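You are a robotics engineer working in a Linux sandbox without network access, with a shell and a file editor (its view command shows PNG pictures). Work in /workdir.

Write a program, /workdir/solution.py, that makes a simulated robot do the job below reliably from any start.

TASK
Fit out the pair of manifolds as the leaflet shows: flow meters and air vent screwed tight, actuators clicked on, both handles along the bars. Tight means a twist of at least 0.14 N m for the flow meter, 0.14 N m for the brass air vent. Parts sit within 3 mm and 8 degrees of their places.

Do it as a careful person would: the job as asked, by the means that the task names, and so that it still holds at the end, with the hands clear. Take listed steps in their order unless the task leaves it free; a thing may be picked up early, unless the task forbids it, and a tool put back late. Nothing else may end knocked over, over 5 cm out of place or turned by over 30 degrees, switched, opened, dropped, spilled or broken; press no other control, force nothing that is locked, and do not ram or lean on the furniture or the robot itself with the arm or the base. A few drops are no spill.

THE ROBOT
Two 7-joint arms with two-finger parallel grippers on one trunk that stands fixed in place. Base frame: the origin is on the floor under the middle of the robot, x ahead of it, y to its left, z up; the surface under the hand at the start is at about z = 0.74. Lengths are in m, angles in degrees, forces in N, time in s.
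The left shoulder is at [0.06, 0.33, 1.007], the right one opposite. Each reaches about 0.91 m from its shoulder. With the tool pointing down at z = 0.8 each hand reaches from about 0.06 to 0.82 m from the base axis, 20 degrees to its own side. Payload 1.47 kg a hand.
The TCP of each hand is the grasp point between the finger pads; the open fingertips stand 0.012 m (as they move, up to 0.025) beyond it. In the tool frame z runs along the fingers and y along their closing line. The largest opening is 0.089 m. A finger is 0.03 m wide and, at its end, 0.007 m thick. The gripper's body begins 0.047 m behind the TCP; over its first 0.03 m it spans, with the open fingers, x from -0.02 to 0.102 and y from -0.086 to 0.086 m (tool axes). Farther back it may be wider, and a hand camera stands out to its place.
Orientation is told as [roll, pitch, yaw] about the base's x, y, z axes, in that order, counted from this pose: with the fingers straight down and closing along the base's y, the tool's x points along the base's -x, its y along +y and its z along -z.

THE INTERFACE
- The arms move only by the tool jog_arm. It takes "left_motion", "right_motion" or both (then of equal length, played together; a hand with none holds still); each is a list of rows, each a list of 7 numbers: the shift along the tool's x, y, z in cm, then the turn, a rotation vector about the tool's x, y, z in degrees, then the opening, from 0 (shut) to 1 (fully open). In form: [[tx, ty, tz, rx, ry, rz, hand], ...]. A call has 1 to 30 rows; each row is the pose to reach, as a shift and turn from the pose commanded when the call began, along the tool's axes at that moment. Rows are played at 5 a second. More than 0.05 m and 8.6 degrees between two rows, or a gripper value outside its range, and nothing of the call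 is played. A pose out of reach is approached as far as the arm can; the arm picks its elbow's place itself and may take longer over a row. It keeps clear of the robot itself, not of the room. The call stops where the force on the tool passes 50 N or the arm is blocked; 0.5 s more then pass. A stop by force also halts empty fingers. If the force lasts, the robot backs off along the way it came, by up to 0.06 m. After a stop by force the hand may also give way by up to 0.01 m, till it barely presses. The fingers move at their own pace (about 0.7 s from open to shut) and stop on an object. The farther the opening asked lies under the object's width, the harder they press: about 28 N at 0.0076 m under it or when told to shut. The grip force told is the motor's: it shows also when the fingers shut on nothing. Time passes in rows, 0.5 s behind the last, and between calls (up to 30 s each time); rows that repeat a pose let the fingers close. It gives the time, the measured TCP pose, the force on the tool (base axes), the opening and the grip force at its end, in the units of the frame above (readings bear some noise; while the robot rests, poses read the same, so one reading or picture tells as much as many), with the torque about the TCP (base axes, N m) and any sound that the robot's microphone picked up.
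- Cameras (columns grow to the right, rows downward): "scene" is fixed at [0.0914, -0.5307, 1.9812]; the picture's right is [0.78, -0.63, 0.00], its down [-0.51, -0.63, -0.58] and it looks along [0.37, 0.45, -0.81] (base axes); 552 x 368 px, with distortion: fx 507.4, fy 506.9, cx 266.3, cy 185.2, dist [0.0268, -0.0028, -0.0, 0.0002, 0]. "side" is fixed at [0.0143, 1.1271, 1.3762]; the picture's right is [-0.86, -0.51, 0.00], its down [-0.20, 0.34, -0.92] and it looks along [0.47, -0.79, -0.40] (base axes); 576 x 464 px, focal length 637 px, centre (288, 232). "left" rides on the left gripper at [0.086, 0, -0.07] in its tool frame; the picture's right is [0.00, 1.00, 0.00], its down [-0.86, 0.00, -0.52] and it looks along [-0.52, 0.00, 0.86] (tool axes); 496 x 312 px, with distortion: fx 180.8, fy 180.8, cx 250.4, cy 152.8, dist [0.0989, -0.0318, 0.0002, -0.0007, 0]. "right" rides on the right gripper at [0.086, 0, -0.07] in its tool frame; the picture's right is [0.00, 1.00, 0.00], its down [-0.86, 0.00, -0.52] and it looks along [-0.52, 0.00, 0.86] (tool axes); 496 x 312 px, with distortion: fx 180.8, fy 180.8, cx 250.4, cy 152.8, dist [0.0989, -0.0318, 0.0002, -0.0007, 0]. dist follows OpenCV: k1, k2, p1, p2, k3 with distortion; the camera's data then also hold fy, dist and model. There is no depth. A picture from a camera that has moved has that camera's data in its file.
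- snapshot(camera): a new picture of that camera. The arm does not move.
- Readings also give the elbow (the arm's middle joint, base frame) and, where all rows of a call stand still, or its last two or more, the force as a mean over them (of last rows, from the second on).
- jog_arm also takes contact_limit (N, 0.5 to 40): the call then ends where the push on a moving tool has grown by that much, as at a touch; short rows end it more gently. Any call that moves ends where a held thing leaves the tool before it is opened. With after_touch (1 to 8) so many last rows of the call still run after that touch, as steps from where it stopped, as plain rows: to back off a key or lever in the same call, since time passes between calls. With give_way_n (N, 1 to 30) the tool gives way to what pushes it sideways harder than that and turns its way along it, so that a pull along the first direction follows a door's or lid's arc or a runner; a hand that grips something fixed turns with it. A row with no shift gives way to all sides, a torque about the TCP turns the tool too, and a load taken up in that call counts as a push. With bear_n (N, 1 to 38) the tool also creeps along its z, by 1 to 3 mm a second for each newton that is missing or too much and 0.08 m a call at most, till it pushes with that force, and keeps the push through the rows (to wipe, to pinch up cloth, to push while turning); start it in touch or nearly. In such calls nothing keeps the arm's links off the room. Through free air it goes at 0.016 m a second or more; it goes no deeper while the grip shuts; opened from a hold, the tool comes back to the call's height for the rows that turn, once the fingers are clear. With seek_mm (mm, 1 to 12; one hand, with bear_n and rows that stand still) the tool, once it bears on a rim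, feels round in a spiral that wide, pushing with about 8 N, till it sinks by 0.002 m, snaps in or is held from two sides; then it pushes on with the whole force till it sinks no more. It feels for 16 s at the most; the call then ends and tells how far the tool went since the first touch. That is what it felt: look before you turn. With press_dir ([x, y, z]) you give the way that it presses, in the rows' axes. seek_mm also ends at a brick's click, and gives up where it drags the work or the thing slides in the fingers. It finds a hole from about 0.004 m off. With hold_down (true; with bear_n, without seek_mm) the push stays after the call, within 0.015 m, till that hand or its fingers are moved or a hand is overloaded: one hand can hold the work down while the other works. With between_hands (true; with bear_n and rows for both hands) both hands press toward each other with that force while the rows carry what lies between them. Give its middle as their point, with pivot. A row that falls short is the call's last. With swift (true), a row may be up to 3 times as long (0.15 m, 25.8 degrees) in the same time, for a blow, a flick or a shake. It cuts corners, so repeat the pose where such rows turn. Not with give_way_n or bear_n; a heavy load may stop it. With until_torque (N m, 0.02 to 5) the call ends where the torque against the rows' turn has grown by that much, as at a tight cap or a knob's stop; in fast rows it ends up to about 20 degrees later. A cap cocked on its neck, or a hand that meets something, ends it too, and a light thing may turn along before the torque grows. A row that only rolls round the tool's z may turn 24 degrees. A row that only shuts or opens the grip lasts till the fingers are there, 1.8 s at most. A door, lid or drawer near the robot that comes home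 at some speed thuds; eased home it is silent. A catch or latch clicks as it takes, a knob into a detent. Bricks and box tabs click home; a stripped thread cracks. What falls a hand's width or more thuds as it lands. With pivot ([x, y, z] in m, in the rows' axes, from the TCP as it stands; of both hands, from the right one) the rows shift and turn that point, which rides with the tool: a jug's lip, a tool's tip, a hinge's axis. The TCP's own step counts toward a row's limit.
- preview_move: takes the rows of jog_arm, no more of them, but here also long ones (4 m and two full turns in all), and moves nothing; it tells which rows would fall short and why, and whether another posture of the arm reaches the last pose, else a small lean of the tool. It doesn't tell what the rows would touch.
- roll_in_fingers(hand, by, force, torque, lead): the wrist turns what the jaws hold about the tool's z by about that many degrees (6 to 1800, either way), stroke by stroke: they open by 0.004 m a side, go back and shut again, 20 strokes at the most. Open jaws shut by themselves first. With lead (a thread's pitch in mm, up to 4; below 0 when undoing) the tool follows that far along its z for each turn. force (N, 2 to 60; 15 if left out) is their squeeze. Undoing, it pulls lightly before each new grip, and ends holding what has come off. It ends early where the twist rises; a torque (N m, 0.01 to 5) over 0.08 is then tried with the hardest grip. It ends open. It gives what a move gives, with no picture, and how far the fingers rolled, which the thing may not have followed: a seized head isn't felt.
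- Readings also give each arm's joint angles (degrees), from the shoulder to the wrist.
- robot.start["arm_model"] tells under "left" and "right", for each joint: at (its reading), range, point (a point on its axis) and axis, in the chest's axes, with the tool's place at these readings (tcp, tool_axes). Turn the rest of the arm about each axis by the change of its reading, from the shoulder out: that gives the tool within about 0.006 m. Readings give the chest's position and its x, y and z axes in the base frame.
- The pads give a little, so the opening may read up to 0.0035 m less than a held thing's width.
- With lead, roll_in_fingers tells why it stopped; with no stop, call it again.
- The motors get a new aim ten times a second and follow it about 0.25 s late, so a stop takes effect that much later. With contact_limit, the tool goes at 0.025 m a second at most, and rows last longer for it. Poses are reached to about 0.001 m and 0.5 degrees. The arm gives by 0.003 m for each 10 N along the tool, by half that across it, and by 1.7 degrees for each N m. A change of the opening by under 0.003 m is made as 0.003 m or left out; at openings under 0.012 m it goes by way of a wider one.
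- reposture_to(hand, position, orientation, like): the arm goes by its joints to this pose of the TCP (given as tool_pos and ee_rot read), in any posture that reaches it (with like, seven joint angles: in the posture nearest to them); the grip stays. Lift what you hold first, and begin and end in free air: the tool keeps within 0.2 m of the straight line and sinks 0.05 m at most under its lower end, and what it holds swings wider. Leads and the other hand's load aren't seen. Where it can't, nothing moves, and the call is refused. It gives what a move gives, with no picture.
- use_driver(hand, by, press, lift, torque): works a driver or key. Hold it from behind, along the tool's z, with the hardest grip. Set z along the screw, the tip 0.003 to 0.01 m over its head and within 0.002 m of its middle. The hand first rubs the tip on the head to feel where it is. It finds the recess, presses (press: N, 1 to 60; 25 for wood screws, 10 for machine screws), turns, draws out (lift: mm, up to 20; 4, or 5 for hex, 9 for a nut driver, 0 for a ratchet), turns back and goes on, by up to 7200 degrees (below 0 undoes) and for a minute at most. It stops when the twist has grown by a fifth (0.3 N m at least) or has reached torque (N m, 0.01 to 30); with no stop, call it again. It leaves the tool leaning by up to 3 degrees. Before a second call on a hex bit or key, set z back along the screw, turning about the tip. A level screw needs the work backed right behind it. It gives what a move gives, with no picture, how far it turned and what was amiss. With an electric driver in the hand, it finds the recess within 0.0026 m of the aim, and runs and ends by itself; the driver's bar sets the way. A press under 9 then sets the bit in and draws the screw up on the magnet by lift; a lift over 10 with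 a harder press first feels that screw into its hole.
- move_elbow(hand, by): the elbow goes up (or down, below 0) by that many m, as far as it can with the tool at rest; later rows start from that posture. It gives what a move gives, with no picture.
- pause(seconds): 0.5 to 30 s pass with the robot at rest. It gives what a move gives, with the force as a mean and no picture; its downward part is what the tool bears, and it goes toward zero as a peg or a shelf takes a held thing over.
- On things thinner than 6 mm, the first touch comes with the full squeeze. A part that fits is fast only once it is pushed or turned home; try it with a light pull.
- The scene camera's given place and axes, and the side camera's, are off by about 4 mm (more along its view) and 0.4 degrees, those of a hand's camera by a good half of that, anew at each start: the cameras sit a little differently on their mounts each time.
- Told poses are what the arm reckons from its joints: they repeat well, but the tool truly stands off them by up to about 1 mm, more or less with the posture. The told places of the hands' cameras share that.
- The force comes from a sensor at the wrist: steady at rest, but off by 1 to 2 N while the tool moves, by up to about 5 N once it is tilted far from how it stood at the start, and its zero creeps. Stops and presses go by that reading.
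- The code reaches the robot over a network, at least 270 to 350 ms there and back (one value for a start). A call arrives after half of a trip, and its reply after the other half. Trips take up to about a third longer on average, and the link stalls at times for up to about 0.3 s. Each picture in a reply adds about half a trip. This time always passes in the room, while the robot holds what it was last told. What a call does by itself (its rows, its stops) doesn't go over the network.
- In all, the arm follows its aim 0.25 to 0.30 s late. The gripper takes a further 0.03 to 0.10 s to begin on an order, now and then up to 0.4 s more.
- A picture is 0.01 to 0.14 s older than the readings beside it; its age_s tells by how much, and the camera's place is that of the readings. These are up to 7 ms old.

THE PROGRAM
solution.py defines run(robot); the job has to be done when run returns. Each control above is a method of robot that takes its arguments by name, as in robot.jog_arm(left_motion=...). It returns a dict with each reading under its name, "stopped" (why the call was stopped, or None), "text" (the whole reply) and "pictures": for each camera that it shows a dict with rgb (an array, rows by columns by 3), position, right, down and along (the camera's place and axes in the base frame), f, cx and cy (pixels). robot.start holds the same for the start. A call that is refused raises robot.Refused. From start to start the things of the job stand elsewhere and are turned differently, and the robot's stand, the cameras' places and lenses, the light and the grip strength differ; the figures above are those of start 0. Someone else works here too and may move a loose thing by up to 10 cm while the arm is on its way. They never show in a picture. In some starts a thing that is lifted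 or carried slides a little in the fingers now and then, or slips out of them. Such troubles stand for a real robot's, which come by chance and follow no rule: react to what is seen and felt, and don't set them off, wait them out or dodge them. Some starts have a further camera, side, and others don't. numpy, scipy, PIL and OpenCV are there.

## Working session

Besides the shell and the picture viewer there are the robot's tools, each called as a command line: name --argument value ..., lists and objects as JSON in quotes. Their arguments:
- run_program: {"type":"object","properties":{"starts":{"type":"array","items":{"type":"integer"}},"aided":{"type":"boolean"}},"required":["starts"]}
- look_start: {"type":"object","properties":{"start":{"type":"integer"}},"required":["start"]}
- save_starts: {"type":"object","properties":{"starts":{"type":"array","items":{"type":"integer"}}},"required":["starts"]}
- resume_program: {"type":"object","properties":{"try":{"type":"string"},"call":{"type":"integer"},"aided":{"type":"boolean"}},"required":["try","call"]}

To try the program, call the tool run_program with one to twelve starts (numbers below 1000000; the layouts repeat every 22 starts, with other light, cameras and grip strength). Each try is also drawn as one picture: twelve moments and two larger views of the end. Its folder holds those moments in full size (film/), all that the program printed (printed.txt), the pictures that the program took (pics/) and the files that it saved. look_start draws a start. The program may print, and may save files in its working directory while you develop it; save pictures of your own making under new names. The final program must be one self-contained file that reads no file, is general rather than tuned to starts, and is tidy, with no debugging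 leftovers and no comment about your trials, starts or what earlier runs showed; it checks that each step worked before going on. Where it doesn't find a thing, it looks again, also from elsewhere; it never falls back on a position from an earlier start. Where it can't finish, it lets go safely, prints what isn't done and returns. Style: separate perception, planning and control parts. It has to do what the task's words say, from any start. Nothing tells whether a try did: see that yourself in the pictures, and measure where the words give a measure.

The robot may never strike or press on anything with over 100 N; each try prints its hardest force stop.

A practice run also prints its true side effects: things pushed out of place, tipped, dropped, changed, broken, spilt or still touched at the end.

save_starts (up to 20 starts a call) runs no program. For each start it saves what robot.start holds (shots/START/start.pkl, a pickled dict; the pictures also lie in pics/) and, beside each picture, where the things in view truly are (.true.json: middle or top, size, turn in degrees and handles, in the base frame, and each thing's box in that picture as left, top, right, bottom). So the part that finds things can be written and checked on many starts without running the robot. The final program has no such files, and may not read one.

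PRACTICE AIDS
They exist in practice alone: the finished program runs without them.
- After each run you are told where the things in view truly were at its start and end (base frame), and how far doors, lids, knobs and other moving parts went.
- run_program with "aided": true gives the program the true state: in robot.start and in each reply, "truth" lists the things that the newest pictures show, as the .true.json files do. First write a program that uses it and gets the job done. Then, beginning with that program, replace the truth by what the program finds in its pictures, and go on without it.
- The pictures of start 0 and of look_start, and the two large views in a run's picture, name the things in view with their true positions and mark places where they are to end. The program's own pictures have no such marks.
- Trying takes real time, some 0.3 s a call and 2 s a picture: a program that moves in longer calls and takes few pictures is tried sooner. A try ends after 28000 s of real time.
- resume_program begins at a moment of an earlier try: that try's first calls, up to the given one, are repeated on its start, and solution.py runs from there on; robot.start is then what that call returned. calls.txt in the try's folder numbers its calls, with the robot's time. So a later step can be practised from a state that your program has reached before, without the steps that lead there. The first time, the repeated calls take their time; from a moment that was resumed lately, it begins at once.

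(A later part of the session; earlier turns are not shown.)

```bash
cd /workdir && cat dev/src/50_arm.py dev/src/60_job.py
```

```text
# ======================================================================
# Control
# ======================================================================

HOME_JOINTS = [0, 0, 0, 105, 0, 75, 0]
TOUCH, BUMP, HARDEST_PUSH = 3.0, 7.0, 45.0
PUSH_GIVE, SIDE_GIVE = 0.55 * MM, 0.25 * MM
RUN_DOWN, SNUG = 0.13, 0.21
MOST_TURN = 2200


class Link:
    """The robot's controls and its newest readings."""

    def __init__(self, robot):
        self.robot, self.readings = robot, dict(robot.start)

    def call(self, control, **arguments):
        try:
            reply = getattr(self.robot, control)(**arguments)
        except self.robot.Refused as refusal:
            raise Mishap(f"{control} was refused: {refusal}") from refusal
        self.readings.update(reply)
        return reply


class Arm:
    """One arm with its gripper and its camera.

    aim and width are the pose and the opening last asked of it. load is the
    part that it holds, with its pose in the tool frame.
    """

    def __init__(self, link, hand):
        self.link, self.hand = link, hand
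        self.reach = Reach(np.add(link.readings["arm_model"][hand]["point"][0], link.readings["chest position"]))
        self.home = Pose(np.array([0.42, 0.42 * self.reach.side, 1.03]), attitude(0, 0))
        self.calibration = Calibration()
        self.aim, self.width, self.load = self.tool, OPEN, None

    def reading(self, name):
        return np.array(self.link.readings[f"{self.hand}_{name}"], float)

    @property
    def tool(self):
        axes = Rotation.from_euler("xyz", self.reading("ee_rot"), degrees=True).as_matrix() @ TOOL_DOWN
        return Pose(self.reading("tool_pos"), axes)

    @property
    def force(self):
        return self.reading("ft_force")

    def twist(self, axis):
        """The torque against a clockwise turn about the vertical through a point."""
        return (self.reading("wrist_torque") + np.cross(self.tool.at - axis, self.force))[2]

    def holds(self, kind):
        return abs(self.reading("opening") - kind.width) < 2.5 * MM

    def look(self):
        picture = self.link.call("snapshot", camera=self.hand)["pictures"][self.hand]
        return View(picture, float(self.reading("opening")), self.calibration)

    def go_home(self):
        self.link.call("reposture_to", hand=self.hand, position=self.home.at.tolist(), orientation=[0, 0, 180],
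                       like=HOME_JOINTS)
        self.aim = self.tool

    def play(self, poses, widths=None, **options):
        """Go through poses and openings in one call. Returns why it stopped early, if it did."""
        widths = widths or [self.width] * len(poses)
        start, steps = self.aim, [self.aim.inverse() @ pose for pose in poses]
        rows = [np.r_[step.at * 100, turn_vector(step.axes), min(width / OPEN, 1)].tolist()
                for step, width in zip(steps, widths)]
        stopped = self.link.call("jog_arm", **{f"{self.hand}_motion": rows}, **options)["stopped"]
        self.aim, self.width = self.tool if stopped else poses[-1], widths[-1]
        if stopped and "row's line" in stopped:
            line = poses[-1].at - start.at
            self.aim = Pose(start.at + line * ((self.tool.at - start.at) @ line) / (line @ line + 1e-12), poses[-1].axes)
        if self.load and self.reading("opening") < 0.8 * self.load.kind.width:
            raise Dropped(self.load.kind)
        return stopped

    def glide(self, goal, step, **options):
        """Go straight to a pose. Returns why it stopped early, if it did."""
        poses = self.reach.glide(self.aim, goal, step)
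        for first in range(0, len(poses), 20):
            if stopped := self.play(poses[first:first + 20], **options):
                return stopped
        return None

    def arrived(self):
        """Whether the tool is at its aim. The aim is drawn toward the tool, all the way if it is far off."""
        shift, rotation = self.tool.at - self.aim.at, turn_vector(self.tool.axes @ self.aim.axes.T)
        near = np.linalg.norm(shift) < 2.2 * MM and np.linalg.norm(rotation) < 1.5
        share = 0.25 if near else 1.0
        self.aim = Pose(self.aim.at + share * shift, turn_about(share * rotation) @ self.aim.axes)
        return near

    def move(self, goal, step=ROW_SHIFT):
        """Go to a pose through free air."""
        for _ in range(3):
            idle = self.force
            if stopped := self.glide(goal, step):
                raise Mishap(f"the {self.hand} arm {stopped}")
            if self.arrived():
                return
            if np.linalg.norm(self.force - idle) > BUMP:
                break
        raise Mishap(f"the {self.hand} arm does not reach its goal")

    def feel(self, goal, limit=TOUCH, step=2 * MM):
        """Go slowly toward a pose. True if a touch ended the move."""
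        if np.linalg.norm(turn_vector(goal.axes @ self.aim.axes.T)) > 0.5:
            self.play([Pose(self.aim.at, goal.axes)])
        return bool(self.glide(goal, step, contact_limit=limit))

    def approach(self, goal):
        """Go slowly to a pose among things, none of which may be in the way."""
        if self.feel(goal, BUMP, 6 * MM):
            raise Mishap(f"the {self.hand} hand met something on its way")
        if not self.arrived():
            self.move(goal)

    def set_fingers(self, width):
        if self.play([self.aim], [width]):
            self.play([self.aim], [width])

    def release(self):
        kind, self.load = self.load.kind, None
        self.set_fingers(kind.width + PLAY)

    def yield_to(self, push, down=0.0):
        """Give way to the sideways share of a push, and go down a little."""
        return self.play([self.aim.moved([*(push[:2] * SIDE_GIVE), -down])])

    def height_over(self, place):
        """How far the foot of the load stands above a place."""
        return self.tool.apply(self.load.pose.at)[2] - place.at[2]

    def lower(self, slot, place, clear):
        """Bring the load over a place at a clear height and down until it touches. Returns its height there."""
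        def tool(height):
            return place.raised(height) @ self.load.pose.inverse()

        if self.height_over(place) < clear:
            self.move(self.aim.raised(clear - self.height_over(place)), 8 * MM)
        self.move(tool(clear))
        idle, bottom = self.force, slot.rest - 4 * MM
        self.feel(tool(bottom))
        if slot.rest + MM < self.height_over(place) < slot.mouth - 2 * MM:
            self.yield_to(self.force - idle)
            self.feel(self.aim.raised(bottom - self.height_over(place)), BUMP)
        return self.height_over(place)

    def press(self):
        """Push down ever harder until something snaps, and come back. True if it did."""
        start, idle, snapped = self.aim, self.force, False
        for _ in range(20):
            push = self.force - idle
            margin = HARDEST_PUSH - np.linalg.norm(self.force)
            if snapped or margin < 1 or self.yield_to(push, min(4 * MM, margin * PUSH_GIVE)):
                break
            snapped = "snap" in self.link.readings["text"]
        self.play(self.reach.glide(self.aim, start, 8 * MM))
        return snapped

    def swing(self, start, axis, angle):
        """Poses, a row apart, on a circle about the vertical through a point: from the aim to an angle clockwise of start."""
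        now = -turn_vector(self.aim.axes @ start.axes.T)[2]
        return arc(start, axis, now, angle)

    def stroke(self, start, axis, sweep, width):
        """Let go, swing back, take hold and turn clockwise. True if the twist rose on the way."""
        back, forth = [self.aim, *self.swing(start, axis, 0), start], [start, *arc(start, axis, 0, sweep)]
        return bool(self.play(back + forth, [width] * len(back) + [0] * len(forth), until_torque=RUN_DOWN))

    def snug(self, start, axis, sweep, width):
        """Take a fresh hold and turn by small steps. True once the twist shows that the thread is tight."""
        self.set_fingers(width)
        self.play([*self.swing(start, axis, 0), start])
        idle = self.twist(axis)
        self.play([start] * 2)
        idle, twists = (idle + self.twist(axis)) / 2, [0.0]
        self.set_fingers(0)
        for angle in np.arange(3, sweep + 1, 3):
            self.play(arc(start, axis, angle - 3, angle))
            twists.append(self.twist(axis) - idle)
            if min(twists[-2:]) > SNUG or twists[-1] > SNUG + 0.1:
                return True
        return min(twists[-8:]) > SNUG - 0.04

    def screw(self, start, axis, sweep, kind):
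        """Turn a part clockwise, stroke by stroke, until it is tight."""
        for _ in range(MOST_TURN // sweep):
            rose = self.stroke(start, axis, sweep, kind.width + PLAY)
            if not rose and not self.holds(kind):
                raise Mishap(f"the {kind.name} is not between the fingers")
            if rose and self.snug(start, axis, sweep, kind.width + PLAY):
                return
        raise Mishap(f"the {kind.name} does not come tight")


# ======================================================================
# The job
# ======================================================================

ATTEMPTS = 6
SEATED = 2.5 * MM
FIRST_LOOKS = ((0.56, 0.10, 15), (0.52, -0.05, 30), (0.52, 0.22, 0))
TABLE_SPOTS = ((0.72, -0.32), (0.55, -0.30), (0.75, 0.30), (0.76, 0.50), (0.55, 0.50), (0.52, 0.25))
MORE_SPOTS = ((0.88, -0.36), (0.88, 0.38), (0.45, 0.0), (0.42, -0.45), (0.70, -0.50), (0.42, 0.62), (0.70, 0.65))
HOPS = [np.zeros(3), *circle(1.3 * MM, 0, 1.3 * MM)[[0, 4, 2, 6, 1, 5, 3, 7]], *circle(2.6 * MM, 0, 1.6 * MM)]


class Job:
    """Works through the leaflet's steps, with one arm at a time."""

    def __init__(self, robot):
        link = Link(robot)
        self.arms = {hand: Arm(link, hand) for hand in ("right", "left")}
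        self.slots = leaflet()
        self.scene = self.planner = self.busy = None

    # Getting about

    def use(self, hand):
        """An arm, once the other one is out of its way."""
        if self.busy != hand:
            self.park()
        self.busy = hand
        return self.arms[hand]

    def park(self):
        if self.busy:
            arm = self.arms[self.busy]
            self.travel(arm, arm.home)
            arm.go_home()
            self.busy = None

    def travel(self, arm, goal, width=None):
        """Bring a hand over everything to a pose. The fingers narrow before the way and widen after it."""
        width = arm.width if width is None else width
        arm.width = min(arm.width, width)
        cloud = hand_cloud(arm.width)
        if arm.load:
            cloud = np.vstack([hand_cloud(arm.load.kind.width), arm.load.pose.apply(arm.load.kind.points)])
        for corner in self.planner.route(arm.hand, arm.aim, goal, cloud):
            arm.move(corner)
        if width > arm.width:
            arm.set_fingers(width)

    # Looking

    def find_manifold(self):
        """Find the manifold, and learn from it how each camera sits on its hand."""
        for arm in self.arms.values():
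            arm.go_home()
        arm = self.use("right")
        for x, y, heading in FIRST_LOOKS:
            arm.move(Pose(np.array([x, -y, 1.04]), attitude(heading, 25)))
            views = [arm.look()]
            arm.calibration.table = table_colour(views)
            pose, score = spot_manifold(views[0])
            if score > 0.3:
                break
        else:
            raise Mishap("the manifold is not to be seen")
        self.scene = Scene(pose)
        self.planner = Planner(self.scene, {hand: arm.reach for hand, arm in self.arms.items()})
        for hand, arm in self.arms.items():
            side = arm.reach.side
            for aside, lean, distance in ((0, 25, 0.30), (-70, 0, 0.22), (0, 15, 0.21), (90, 0, 0.22))[hand == "right":]:
                target = self.scene.manifold.apply([0, side * 0.05, 0.09])
                self.travel(self.use(hand), self.planner.viewpoint(hand, target, side * aside, lean, distance))
                views.append(arm.look())
                if arm.calibration.table is None:
                    arm.calibration.table = table_colour(views[-1:])
            self.scene.manifold, share = calibrate(views, self.scene.manifold)
            if share < 0.3:
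                raise Mishap("the manifold's outlines do not fit")
            self.planner = Planner(self.scene, self.planner.reaches)
            self.survey(spot for spot in TABLE_SPOTS if spot[1] * side > 0)

    def survey(self, spots, aside=0, enough=lambda: False):
        """Look at spots of the table from above, one after the other, until enough has been found."""
        for x, y in spots:
            if enough():
                return
            arm = self.use("left" if y > 0 else "right")
            lean = np.interp(x, (0.7, 0.9), (28, 48))
            target = np.array([x, y, TABLE_Z])
            self.travel(arm, self.planner.viewpoint(arm.hand, target, aside, lean, 0.31), OPEN)
            self.scene.update(arm.look())

    def find(self, kind):
        """The loose parts of a kind. If none is known, look for them."""
        def known():
            return [part for part in self.scene.loose if part.kind is kind]

        here = self.arms[self.busy or "right"].tool.at[:2]
        spots = sorted(TABLE_SPOTS + MORE_SPOTS, key=lambda spot: (spot[1] * here[1] < 0, np.linalg.norm(spot - here)))
        for aside in (0, 40, -40):
            self.survey(spots, aside, known)
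        if not known():
            raise Mishap(f"no {kind.name} is to be seen")
        return known()

    # Taking a part

    def face(self, slot):
        """Bring a hand over a part for a slot, and make sure that the way to it is free."""
        for _ in range(ATTEMPTS):
            fetch = self.planner.fetch(slot, self.find(slot.kind))
            arm, planned = self.use(fetch.hand), fetch.part.pose
            self.travel(arm, fetch.way()[-1], slot.kind.width + PLAY)
            self.scene.update(arm.look())
            if fetch.part in self.scene.loose and self.planner.allows(fetch, planned):
                return arm, fetch
        raise Mishap(f"the {slot.kind.name} is not where it seems to be")

    def take(self, slot):
        """Pick up a part for a slot. Returns the arm that holds it."""
        arm, fetch = self.face(slot)
        part, kind = fetch.part, slot.kind
        grip, *way = fetch.way()
        arm.move(way[-1])
        try:
            for pose in [grip, *way][-2::-1]:
                arm.approach(pose)
            part.pose = sight_standing(arm.look(), part, self.scene.bodies(part))
            arm.move(fetch.way()[0])
            arm.set_fingers(0)
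            if not arm.holds(kind):
                raise Mishap(f"the fingers missed the {kind.name}")
        except Mishap:
            arm.set_fingers(kind.width + PLAY)
            self.withdraw(arm, way)
            raise
        self.scene.loose.remove(part)
        arm.load = Part(kind, clamped(kind, arm.tool.inverse() @ part.pose))
        self.withdraw(arm, fetch.way()[1:])
        return arm

    def withdraw(self, arm, way):
        """Leave a place among things by those poses of a way that lie above the hand."""
        for pose in way:
            if pose.at[2] > arm.aim.at[2]:
                arm.move(pose, 12 * MM)

    # Putting it in its place

    def seat(self, arm, slot):
        """Put the part that an arm holds into its slot and let go of it."""
        load, base = arm.load, slot.base and slot.base.part
        angle, _ = self.planner.seating(arm.hand, slot, load.pose, self.planner.room(base))
        if angle is None:
            raise Mishap(f"there is no room to fit the {slot.name}")
        turned = slot.place @ Pose.upright(0, 0, 0, angle)
        hover = (self.scene.manifold @ turned).raised(slot.top + HOVER) @ load.pose.inverse()
        self.travel(arm, hover)
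        try:
            place = self.insert(arm, slot, turned)
        except Mishap:
            arm.move(arm.aim.raised(hover.at[2] - arm.aim.at[2]), 12 * MM)
            raise
        if slot.fastening == "thread":
            arm.play(arc(arm.aim.raised(-MM), place.at, 0, FIRST_TURN))
        slot.part = Part(slot.kind, (self.scene.manifold @ slot.place).raised(slot.rest))
        self.scene.fitted.append(slot.part)
        arm.release()
        arm.move(arm.aim.raised(hover.at[2] - arm.aim.at[2]), 12 * MM)
        self.inspect(arm, slot)

    def aim_at(self, arm, slot, doubt):
        """Measure a held part and its slot in one picture. Returns the manifold's pose."""
        view = arm.look()
        arm.load.pose = sight_held(view, arm.load, self.scene.bodies(), doubt)
        return sight_slot(view, self.scene, slot, Body(slot.kind.solids, view.tool @ arm.load.pose))

    def insert(self, arm, slot, turned):
        """Lower a held part into its slot; returns its place there.

        If it does not go in at once, set it on the rim to feel how far it has
        slid in the fingers, then try the middle again and places round it.
        """
        place = self.aim_at(arm, slot, 5.0) @ turned
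        if arm.lower(slot, place, slot.top + 8 * MM) < slot.rest + SEATED:
            return place
        clear = max(arm.height_over(place), slot.mouth) + slot.mouth - slot.rest + 2 * MM
        slid = arm.lower(slot, place.moved(arm.aim.axes[:, 1] * 4 * MM), clear) - slot.mouth
        arm.load.pose = arm.load.pose.moved(-slid * arm.aim.axes[2])
        arm.move(arm.aim.raised(3 * MM))
        place = self.aim_at(arm, slot, 0.3) @ turned
        for aside in HOPS:
            if arm.lower(slot, place.moved(aside), slot.mouth + 3 * MM) < slot.rest + SEATED:
                return place
        raise Mishap(f"the {slot.name} does not go in")

    def inspect(self, arm, slot):
        """See that a part sits in its slot; if it does not, it counts as loose again."""
        rise = sight_fitted(arm.look(), slot.part, self.scene.bodies(slot.part))
        if rise is None:
            self.scene.fitted.remove(slot.part)
            slot.part = None
            raise Mishap(f"the {slot.name} is not in its place")

    def screw(self, slot):
        hand, tool, sweep = self.planner.stance(slot, self.busy)
        arm, width = self.use(hand), slot.kind.width + PLAY
        self.travel(arm, tool.raised(0.045), width)
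        axis = (sight_slot(arm.look(), self.scene, slot) @ slot.place).at
        tool = tool.moved(axis - (self.scene.manifold @ slot.place).at)
        arm.move(tool.raised(0.045))
        try:
            arm.approach(tool)
            arm.screw(tool, axis, sweep, slot.kind)
        finally:
            arm.set_fingers(width)
            arm.move(arm.aim.raised(tool.at[2] + 0.06 - arm.aim.at[2]), 12 * MM)

    def click(self, slot):
        hand, tool = self.planner.pressing(slot.part, self.busy)
        arm = self.use(hand)
        self.travel(arm, tool.raised(HOVER), 0.0)
        arm.move(tool.raised(8 * MM))
        snapped = arm.feel(tool.raised(-5 * MM)) and arm.press()
        arm.move(tool.raised(HOVER))
        if not snapped:
            raise Mishap(f"the {slot.name} did not click")

    def fill(self, slot):
        """Fetch, seat and fasten one part, going on from where an earlier attempt ended."""
        if slot.part is None:
            holding = [arm for arm in self.arms.values() if arm.load]
            self.seat(holding[0] if holding else self.take(slot), slot)
        if slot.fastening:
            {"thread": self.screw, "click": self.click}[slot.fastening](slot)
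            slot.part.pose = self.scene.manifold @ slot.place
        slot.done = True

    def work(self):
        self.find_manifold()
        for slot in self.slots:
            for _ in range(ATTEMPTS):
                try:
                    self.fill(slot)
                    break
                except Mishap as mishap:
                    print(f"{slot.name}: {mishap}")
                    if isinstance(mishap, Dropped):
                        self.arms[self.busy].load = None
            if not slot.done and self.arms[self.busy].load:
                return


def run(robot):
    job = Job(robot)
    try:
        job.work()
        job.park()
    except Mishap as mishap:
        print(f"Stopped: {mishap}")
    undone = [slot.name for slot in job.slots if not slot.done]
    print("Not done: " + ", ".join(undone) if undone else "All parts are fitted.")
```

```bash
cd /workdir && cat dev/src/17_slots.py dev/src/20_view.py dev/src/25_manifold.py
```

```text
@dataclass(eq=False)
class Slot:
    """The place of one part on the manifold.

    place is the part's final pose in the manifold's frame. The heights count
    from there: at top its foot clears all that it has to pass over, at mouth
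    it enters the close fit and at rest it stops, until it is fastened.
    """
    name: str
    kind: Kind
    place: Pose
    top: float
    mouth: float
    rest: float = 0.0
    fastening: str = None
    base: "Slot" = None
    part: "Part" = None
    done: bool = False


def leaflet():
    """The slots in the order of the leaflet's steps."""
    def slot(name, kind, x, y, final, top, mouth, rest, yaw=0, **more):
        heights = ((height - final) * MM for height in (top, mouth, rest))
        return Slot(name, kind, Pose.upright(x * MM, y * MM, final * MM, yaw), *heights, **more)

    def port(name, kind, y):
        return slot(name, kind, FLOW_X, y, 94.7, PORT_TOP, PORT_TOP, 101.0, fastening="thread")

    def sunk(kind, x, y, height, depth, yaw):
        mouth = BAR_TOPS[x] + height
        return slot(kind.name, kind, x, y, mouth - depth, mouth, mouth, mouth - depth, yaw)

    circuits = list(enumerate(CIRCUIT_YS, 1))
    meters = {n: port(f"flow meter {n}", FLOW_METER, y) for n, y in circuits}
    return [*meters.values(),
            port("air vent", VENT, VENT_Y),
            *(slot(f"lock ring {n}", RING, FLOW_X, y, 115.0, 163.7, 134.7, 115.0, base=meters[n])
              for n, y in circuits[::-1]),
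            *(slot(f"actuator {n}", ACTUATOR, RETURN_X, y, 83.0, 95.4, SEAT_TOP, 84.5, fastening="click")
              for n, y in circuits[::-1]),
            sunk(BLUE_THERMOMETER, RETURN_X, POCKET_Y, POCKET_HEIGHT, 12.5, 0),
            sunk(RED_THERMOMETER, FLOW_X, POCKET_Y, POCKET_HEIGHT, 12.5, 0),
            sunk(BLUE_HANDLE, RETURN_X, STEM_Y, STEM_HEIGHT, 9.8, 90),
            sunk(RED_HANDLE, FLOW_X, STEM_Y, STEM_HEIGHT, 9.8, 90)]

# ======================================================================
# Perception
# ======================================================================

WORK_AREA = np.array([[0.30, -0.62], [1.00, 0.72]])
SIGHT = 0.42
HAND_MARGIN = 2 * MM


@dataclass
class Calibration:
    """What has been learnt about one hand's camera.

    mount corrects its told place: a shift along its own axes, then a rotation
    vector in degrees. table is the colour in which it shows the table.
    """
    mount: np.ndarray = field(default_factory=lambda: np.zeros(6))
    table: np.ndarray = None


def ramp(values, low, high):
    return np.clip((values - low) / (high - low), 0, 1)


def colour_maps(image, table):
    """For each colour, how well each pixel fits it, from 0 to 1."""
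    tones = np.log(cv2.GaussianBlur(image, (0, 0), 0.6) / table.astype(np.float32) + 0.06)
    red, blue, light = tones[..., 0] - tones[..., 1], tones[..., 2] - tones[..., 1], tones.mean(-1)
    warm = red - blue
    grey = ramp(warm, 0.45, 0.3) * ramp(warm, -0.25, -0.12)
    return {"red": ramp(red, 0.3, 0.6) * ramp(red + blue, -0.05, 0.15),
            "blue": ramp(warm, -0.06, -0.26) * ramp(blue, 0.03, 0.13),
            "brass": ramp(blue, -0.44, -0.6) * ramp(red + blue, 0.0, -0.2),
            "wood": ramp(blue, -0.15, -0.25) * ramp(blue, -0.6, -0.46) * ramp(red, 0.42, 0.32),
            "pale": grey * np.maximum(ramp(warm, 0.02, 0.08) * ramp(light, -1.0, -0.6), ramp(light, 0.15, 0.4)),
            "dark": ramp(light, -0.3, -0.7) * ramp(warm, 0.72, 0.52) * ramp(warm, -0.15, 0.0),
            "table": ramp(np.abs(warm), 0.16, 0.07) * ramp(light, 0.5, 0.3)}


@lru_cache(maxsize=4)
def pixel_rays(shape, focal, centre, lens):
    """The ray of every pixel in the camera's axes, scaled to a depth of 1."""
    matrix = np.array([[focal[0], 0, centre[0]], [0, focal[1], centre[1]], [0, 0, 1]])
    pixels = np.indices(shape)[::-1].transpose(1, 2, 0).reshape(-1, 1, 2).astype(float)
    flat = cv2.undistortPointsIter(pixels, matrix, np.array(lens), None, None, (3, 20, 1e-6))
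    return np.dstack([flat.reshape(*shape, 2), np.ones(shape)]).astype(np.float32)


class View:
    """One picture of a hand's camera, with the pose of that hand."""

    def __init__(self, picture, opening, calibration):
        self.image = picture["rgb"].astype(np.float32)
        u, _, vt = np.linalg.svd(np.array([picture[k] for k in ("right", "down", "along")], float).T)
        self.told = Pose(np.array(picture["position"], float), u @ vt)
        self.focal = np.array([picture["f"], picture.get("fy", picture["f"])])
        self.centre = np.array([picture["cx"], picture["cy"]])
        self.lens = np.array(picture.get("dist", np.zeros(5)), float)
        self.tool, self.calibration = self.told @ CAMERA.inverse(), calibration
        self.hand = Body([*finger_solids(opening), PALM], self.tool)

    @cached_property
    def colours(self):
        return colour_maps(self.image, self.calibration.table)

    def camera(self, mount=None):
        mount = self.calibration.mount if mount is None else mount
        return self.told @ Pose(mount[:3], turn_about(mount[3:]))

    @property
    def eye(self):
        return self.camera().at

    def project(self, points, mount=None):
        local = self.camera(mount).local(points)
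        depth = np.maximum(local[..., 2], 1e-4)
        x, y = local[..., 0] / depth, local[..., 1] / depth
        k1, k2, p1, p2, k3 = self.lens
        r2 = np.minimum(x * x + y * y, 2.8)
        gain = 1 + r2 * (k1 + r2 * (k2 + r2 * k3))
        warped = np.stack([x * gain + 2 * p1 * x * y + p2 * (r2 + 2 * x * x),
                           y * gain + p1 * (r2 + 2 * y * y) + 2 * p2 * x * y], -1)
        return warped * self.focal + self.centre

    def rays(self):
        local = pixel_rays(self.image.shape[:2], tuple(self.focal), tuple(self.centre), tuple(self.lens))
        return local @ self.camera().axes.T.astype(np.float32)

    def inside(self, pixels, margin=2):
        rows, columns = self.image.shape[:2]
        return ((pixels >= margin) & (pixels <= np.array([columns, rows]) - 1 - margin)).all(-1)

    def sees(self, points, others=()):
        """Which points lie in the picture, hidden by neither the hand nor the other bodies."""
        seen = self.inside(self.project(points))
        for body in (self.hand, *others):
            seen &= ~body.hides(self.eye, points, 1 * MM)
        return seen

    def pixel_size(self, point):
        return float(np.linalg.norm(point - self.eye) / self.focal[0])


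def sample(image, pixels, method=cv2.INTER_CUBIC):
    """Interpolated values of an image at an array of pixels."""
    flat = pixels.reshape(-1, 2).astype(np.float32)
    padded = np.vstack([flat, np.zeros((256 - len(flat) % 256, 2), np.float32)]).reshape(-1, 256, 2)
    values = cv2.remap(image, padded[..., 0], padded[..., 1], method, borderMode=cv2.BORDER_REPLICATE)
    return values.reshape(-1, *image.shape[2:])[:len(flat)].reshape(*pixels.shape[:-1], *image.shape[2:])


@dataclass
class Edges:
    """Outline points of a body and where a picture shows an edge across each."""
    view: View
    points: np.ndarray
    normals: np.ndarray
    found: np.ndarray
    weights: np.ndarray

    def misses(self, pose, mount=None):
        """Distances in pixels between the outline at this pose and the edges."""
        return ((self.view.project(pose.apply(self.points), mount) - self.found) * self.normals).sum(1)


CONTRAST = np.array([[0.33, 0.5, 0.17], [0.9, -0.9, 0.0], [0.45, 0.45, -0.9]], np.float32).T


def find_edges(view, body, reach, others=()):
    """Look for the strongest edge within reach pixels of each visible outline point."""
    step = max(1.2 * MM, 2.5 * view.pixel_size(body.pose.at))
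    points, tangents = body.outline(view.eye, step)
    seen = view.sees(body.pose.apply(points), others)
    points, tangents = points[seen], tangents[seen]
    pixels = view.project(body.pose.apply(points))
    along = view.project(body.pose.apply(points + 1e-4 * tangents)) - pixels
    along /= np.linalg.norm(along, axis=1, keepdims=True) + 1e-12
    normals = along[:, ::-1] * [1, -1]
    if not len(points):
        return Edges(view, points, normals, pixels, np.zeros(0))
    offsets = np.arange(-reach - 0.75, reach + 0.76, 0.25)
    line = pixels[:, None] + offsets[:, None] * normals[:, None]
    profile = np.mean([sample(view.image, line + shift * along[:, None]) for shift in (-0.8, 0, 0.8)], 0) @ CONTRAST
    slope = np.linalg.norm(profile[:, 4:] - profile[:, :-4], axis=2)
    offsets = offsets[2:-2]
    peaks = np.where((slope[:, 1:-1] >= slope[:, :-2]) & (slope[:, 1:-1] >= slope[:, 2:]), slope[:, 1:-1], 0)
    best = (peaks * np.exp(-0.5 * (offsets[1:-1] / reach) ** 2)).argmax(1)
    row = np.arange(len(best))
    before, top, after = (slope[row, best + k] for k in range(3))
    offset = offsets[best + 1] + 0.125 * np.clip((after - before) / (2 * top - before - after + 1e-6), -1, 1)
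    weights = np.clip((peaks[row, best] - 3) / 12, 0, 1)
    return Edges(view, points, normals, pixels + offset[:, None] * normals, weights)


def soften(misses, scale=0.5):
    """Residuals whose squares grow only slowly for outliers."""
    return np.sign(misses) * np.sqrt(np.log1p((misses / scale) ** 2))


def refine(views, body, frame, slack, others=(), reaches=(3, 2, 1.5)):
    """Move a body until its outlines lie on the views' edges.

    slack is the doubt in its pose: millimetres along and degrees about the
    axes of frame. Returns the pose and the share of the outline points that fit.
    """
    def posed(values):
        change = values * slack
        return body.pose.spun(turn_about(frame.axes @ change[3:]), frame.at).moved(frame.axes @ change[:3] * MM)

    values = np.zeros(6)
    for reach in reaches:
        found = [find_edges(view, Body(body.solids, posed(values)), reach, others) for view in views]
        values = least_squares(
            lambda v: np.concatenate([0.7 * e.weights * soften(e.misses(posed(v)), reach / 3) for e in found] + [v]),
            values, max_nfev=8).x
    pose = posed(values)
    fits = np.concatenate([(np.abs(e.misses(pose)) < 0.8) & (e.weights > 0.2) for e in found])
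    return pose, fits.sum() / max(len(fits), 10)



MOUNT_UNITS = np.array([MM, MM, MM, 1, 1, 1])


def table_colour(views):
    """The commonest colour of the work area, which is the table's."""
    points = np.stack(np.meshgrid(*np.linspace(*WORK_AREA, 90).T, [TABLE_Z]), -1).reshape(-1, 3)
    colours = np.vstack([sample(view.image, view.project(points[view.sees(points)])) for view in views])
    tones = np.log(np.maximum(colours, 1))
    centre = np.median(tones, axis=0)
    for _ in range(5):
        off = tones - centre
        near = (np.abs(off.mean(1)) < 0.3) & (np.ptp(off, axis=1) < 0.2)
        centre = np.median(tones[near], axis=0) if near.any() else centre
    return np.exp(centre)


def manifold_marks():
    """Groups of points on the manifold: their colour, height, places and weight."""
    def around(x, ys, radius):
        return np.vstack([[x, y] + circle(radius, 0, radius)[:, :2] for y in ys])

    gaps = (60, 0, -60, -120)
    return [("brass", PORT_TOP, around(FLOW_X, (*CIRCUIT_YS, VENT_Y), 11), 1.0),
            ("brass", SEAT_TOP, around(RETURN_X, CIRCUIT_YS, 7), 1.0),
            ("pale", BAR_TOPS[FLOW_X], around(FLOW_X, gaps, 6), 0.5),
            ("pale", BAR_TOPS[RETURN_X], around(RETURN_X, gaps, 6), 0.5),
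            ("red", BAR_TOPS[FLOW_X] + 3, around(FLOW_X, [111], 4), 0.5),
            ("blue", BAR_TOPS[RETURN_X] + 3, around(RETURN_X, [111], 4), 0.5)]


def spot_manifold(view):
    """The pose at which the manifold's colours fit a view best, and how well, from 0 to 1."""
    step, margin = 3 * MM, 85
    xs, ys = (np.arange(low - margin * step, high + margin * step, step) for low, high in ((0.45, 0.85), (-0.3, 0.3)))
    grid = np.stack(np.meshgrid(xs, ys, indexing="ij"), -1)
    marks, maps = manifold_marks(), []
    for colour, height, _, _ in marks:
        pixels = view.project(np.dstack([grid, np.full(grid.shape[:2], TABLE_Z + height * MM)]))
        maps.append(cv2.blur(sample(view.colours[colour], pixels) * view.inside(pixels), (3, 3)))
    best = (-1.0, None)
    for yaw in np.arange(-30, 30.1, 1.5):
        score = 0
        for (_, _, places, weight), evidence in zip(marks, maps):
            for i, j in np.round(places * MM @ turn("z", yaw)[:2, :2].T / step).astype(int):
                score = score + weight / len(places) * evidence[margin + i:i - margin, margin + j:j - margin]
        i, j = np.unravel_index(score.argmax(), score.shape)
        if score[i, j] > best[0]:
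            best = (score[i, j], Pose.upright(xs[margin + i], ys[margin + j], TABLE_Z, yaw))
    return best[1], best[0] / sum(mark[3] for mark in marks)


def shifted(pose, change):
    """A pose after a shift in millimetres and a turn about the vertical."""
    return Pose(pose.at + change[:3] * MM, turn("z", change[3]) @ pose.axes)


def calibrate(views, pose):
    """Fit the manifold's pose and the cameras' mounts together to its outlines in several views.

    Returns the pose and the share of the outline points that found their edge.
    """
    calibrations = list({id(view.calibration): view.calibration for view in views}.values())
    slot = {id(calibration): 3 + 6 * k for k, calibration in enumerate(calibrations)}
    spread = np.tile([3, 3, 3, 0.3, 0.3, 0.3], len(calibrations))
    start, values = pose, np.r_[0, 0, 0, np.concatenate([c.mount / MOUNT_UNITS for c in calibrations])]

    def misses(values, edges):
        at = slot[id(edges.view.calibration)]
        return edges.misses(shifted(start, np.insert(values[:3], 2, 0)), values[at:at + 6] * MOUNT_UNITS)

    for reach in (7, 6, 5, 4, 3, 2.5, 2, 1.5):
        found = [find_edges(view, Body(MANIFOLD, pose), reach) for view in views]
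        values = least_squares(
            lambda v: np.concatenate([0.2 * e.weights * soften(misses(v, e), reach / 3) for e in found] + [v[3:] / spread]),
            values, max_nfev=6).x
        pose = shifted(start, np.insert(values[:3], 2, 0))
        for calibration in calibrations:
            calibration.mount = values[slot[id(calibration)]:][:6] * MOUNT_UNITS
    return pose, float(np.concatenate([(np.abs(misses(values, e)) < 0.8) * (e.weights > 0.2) for e in found]).mean())
```

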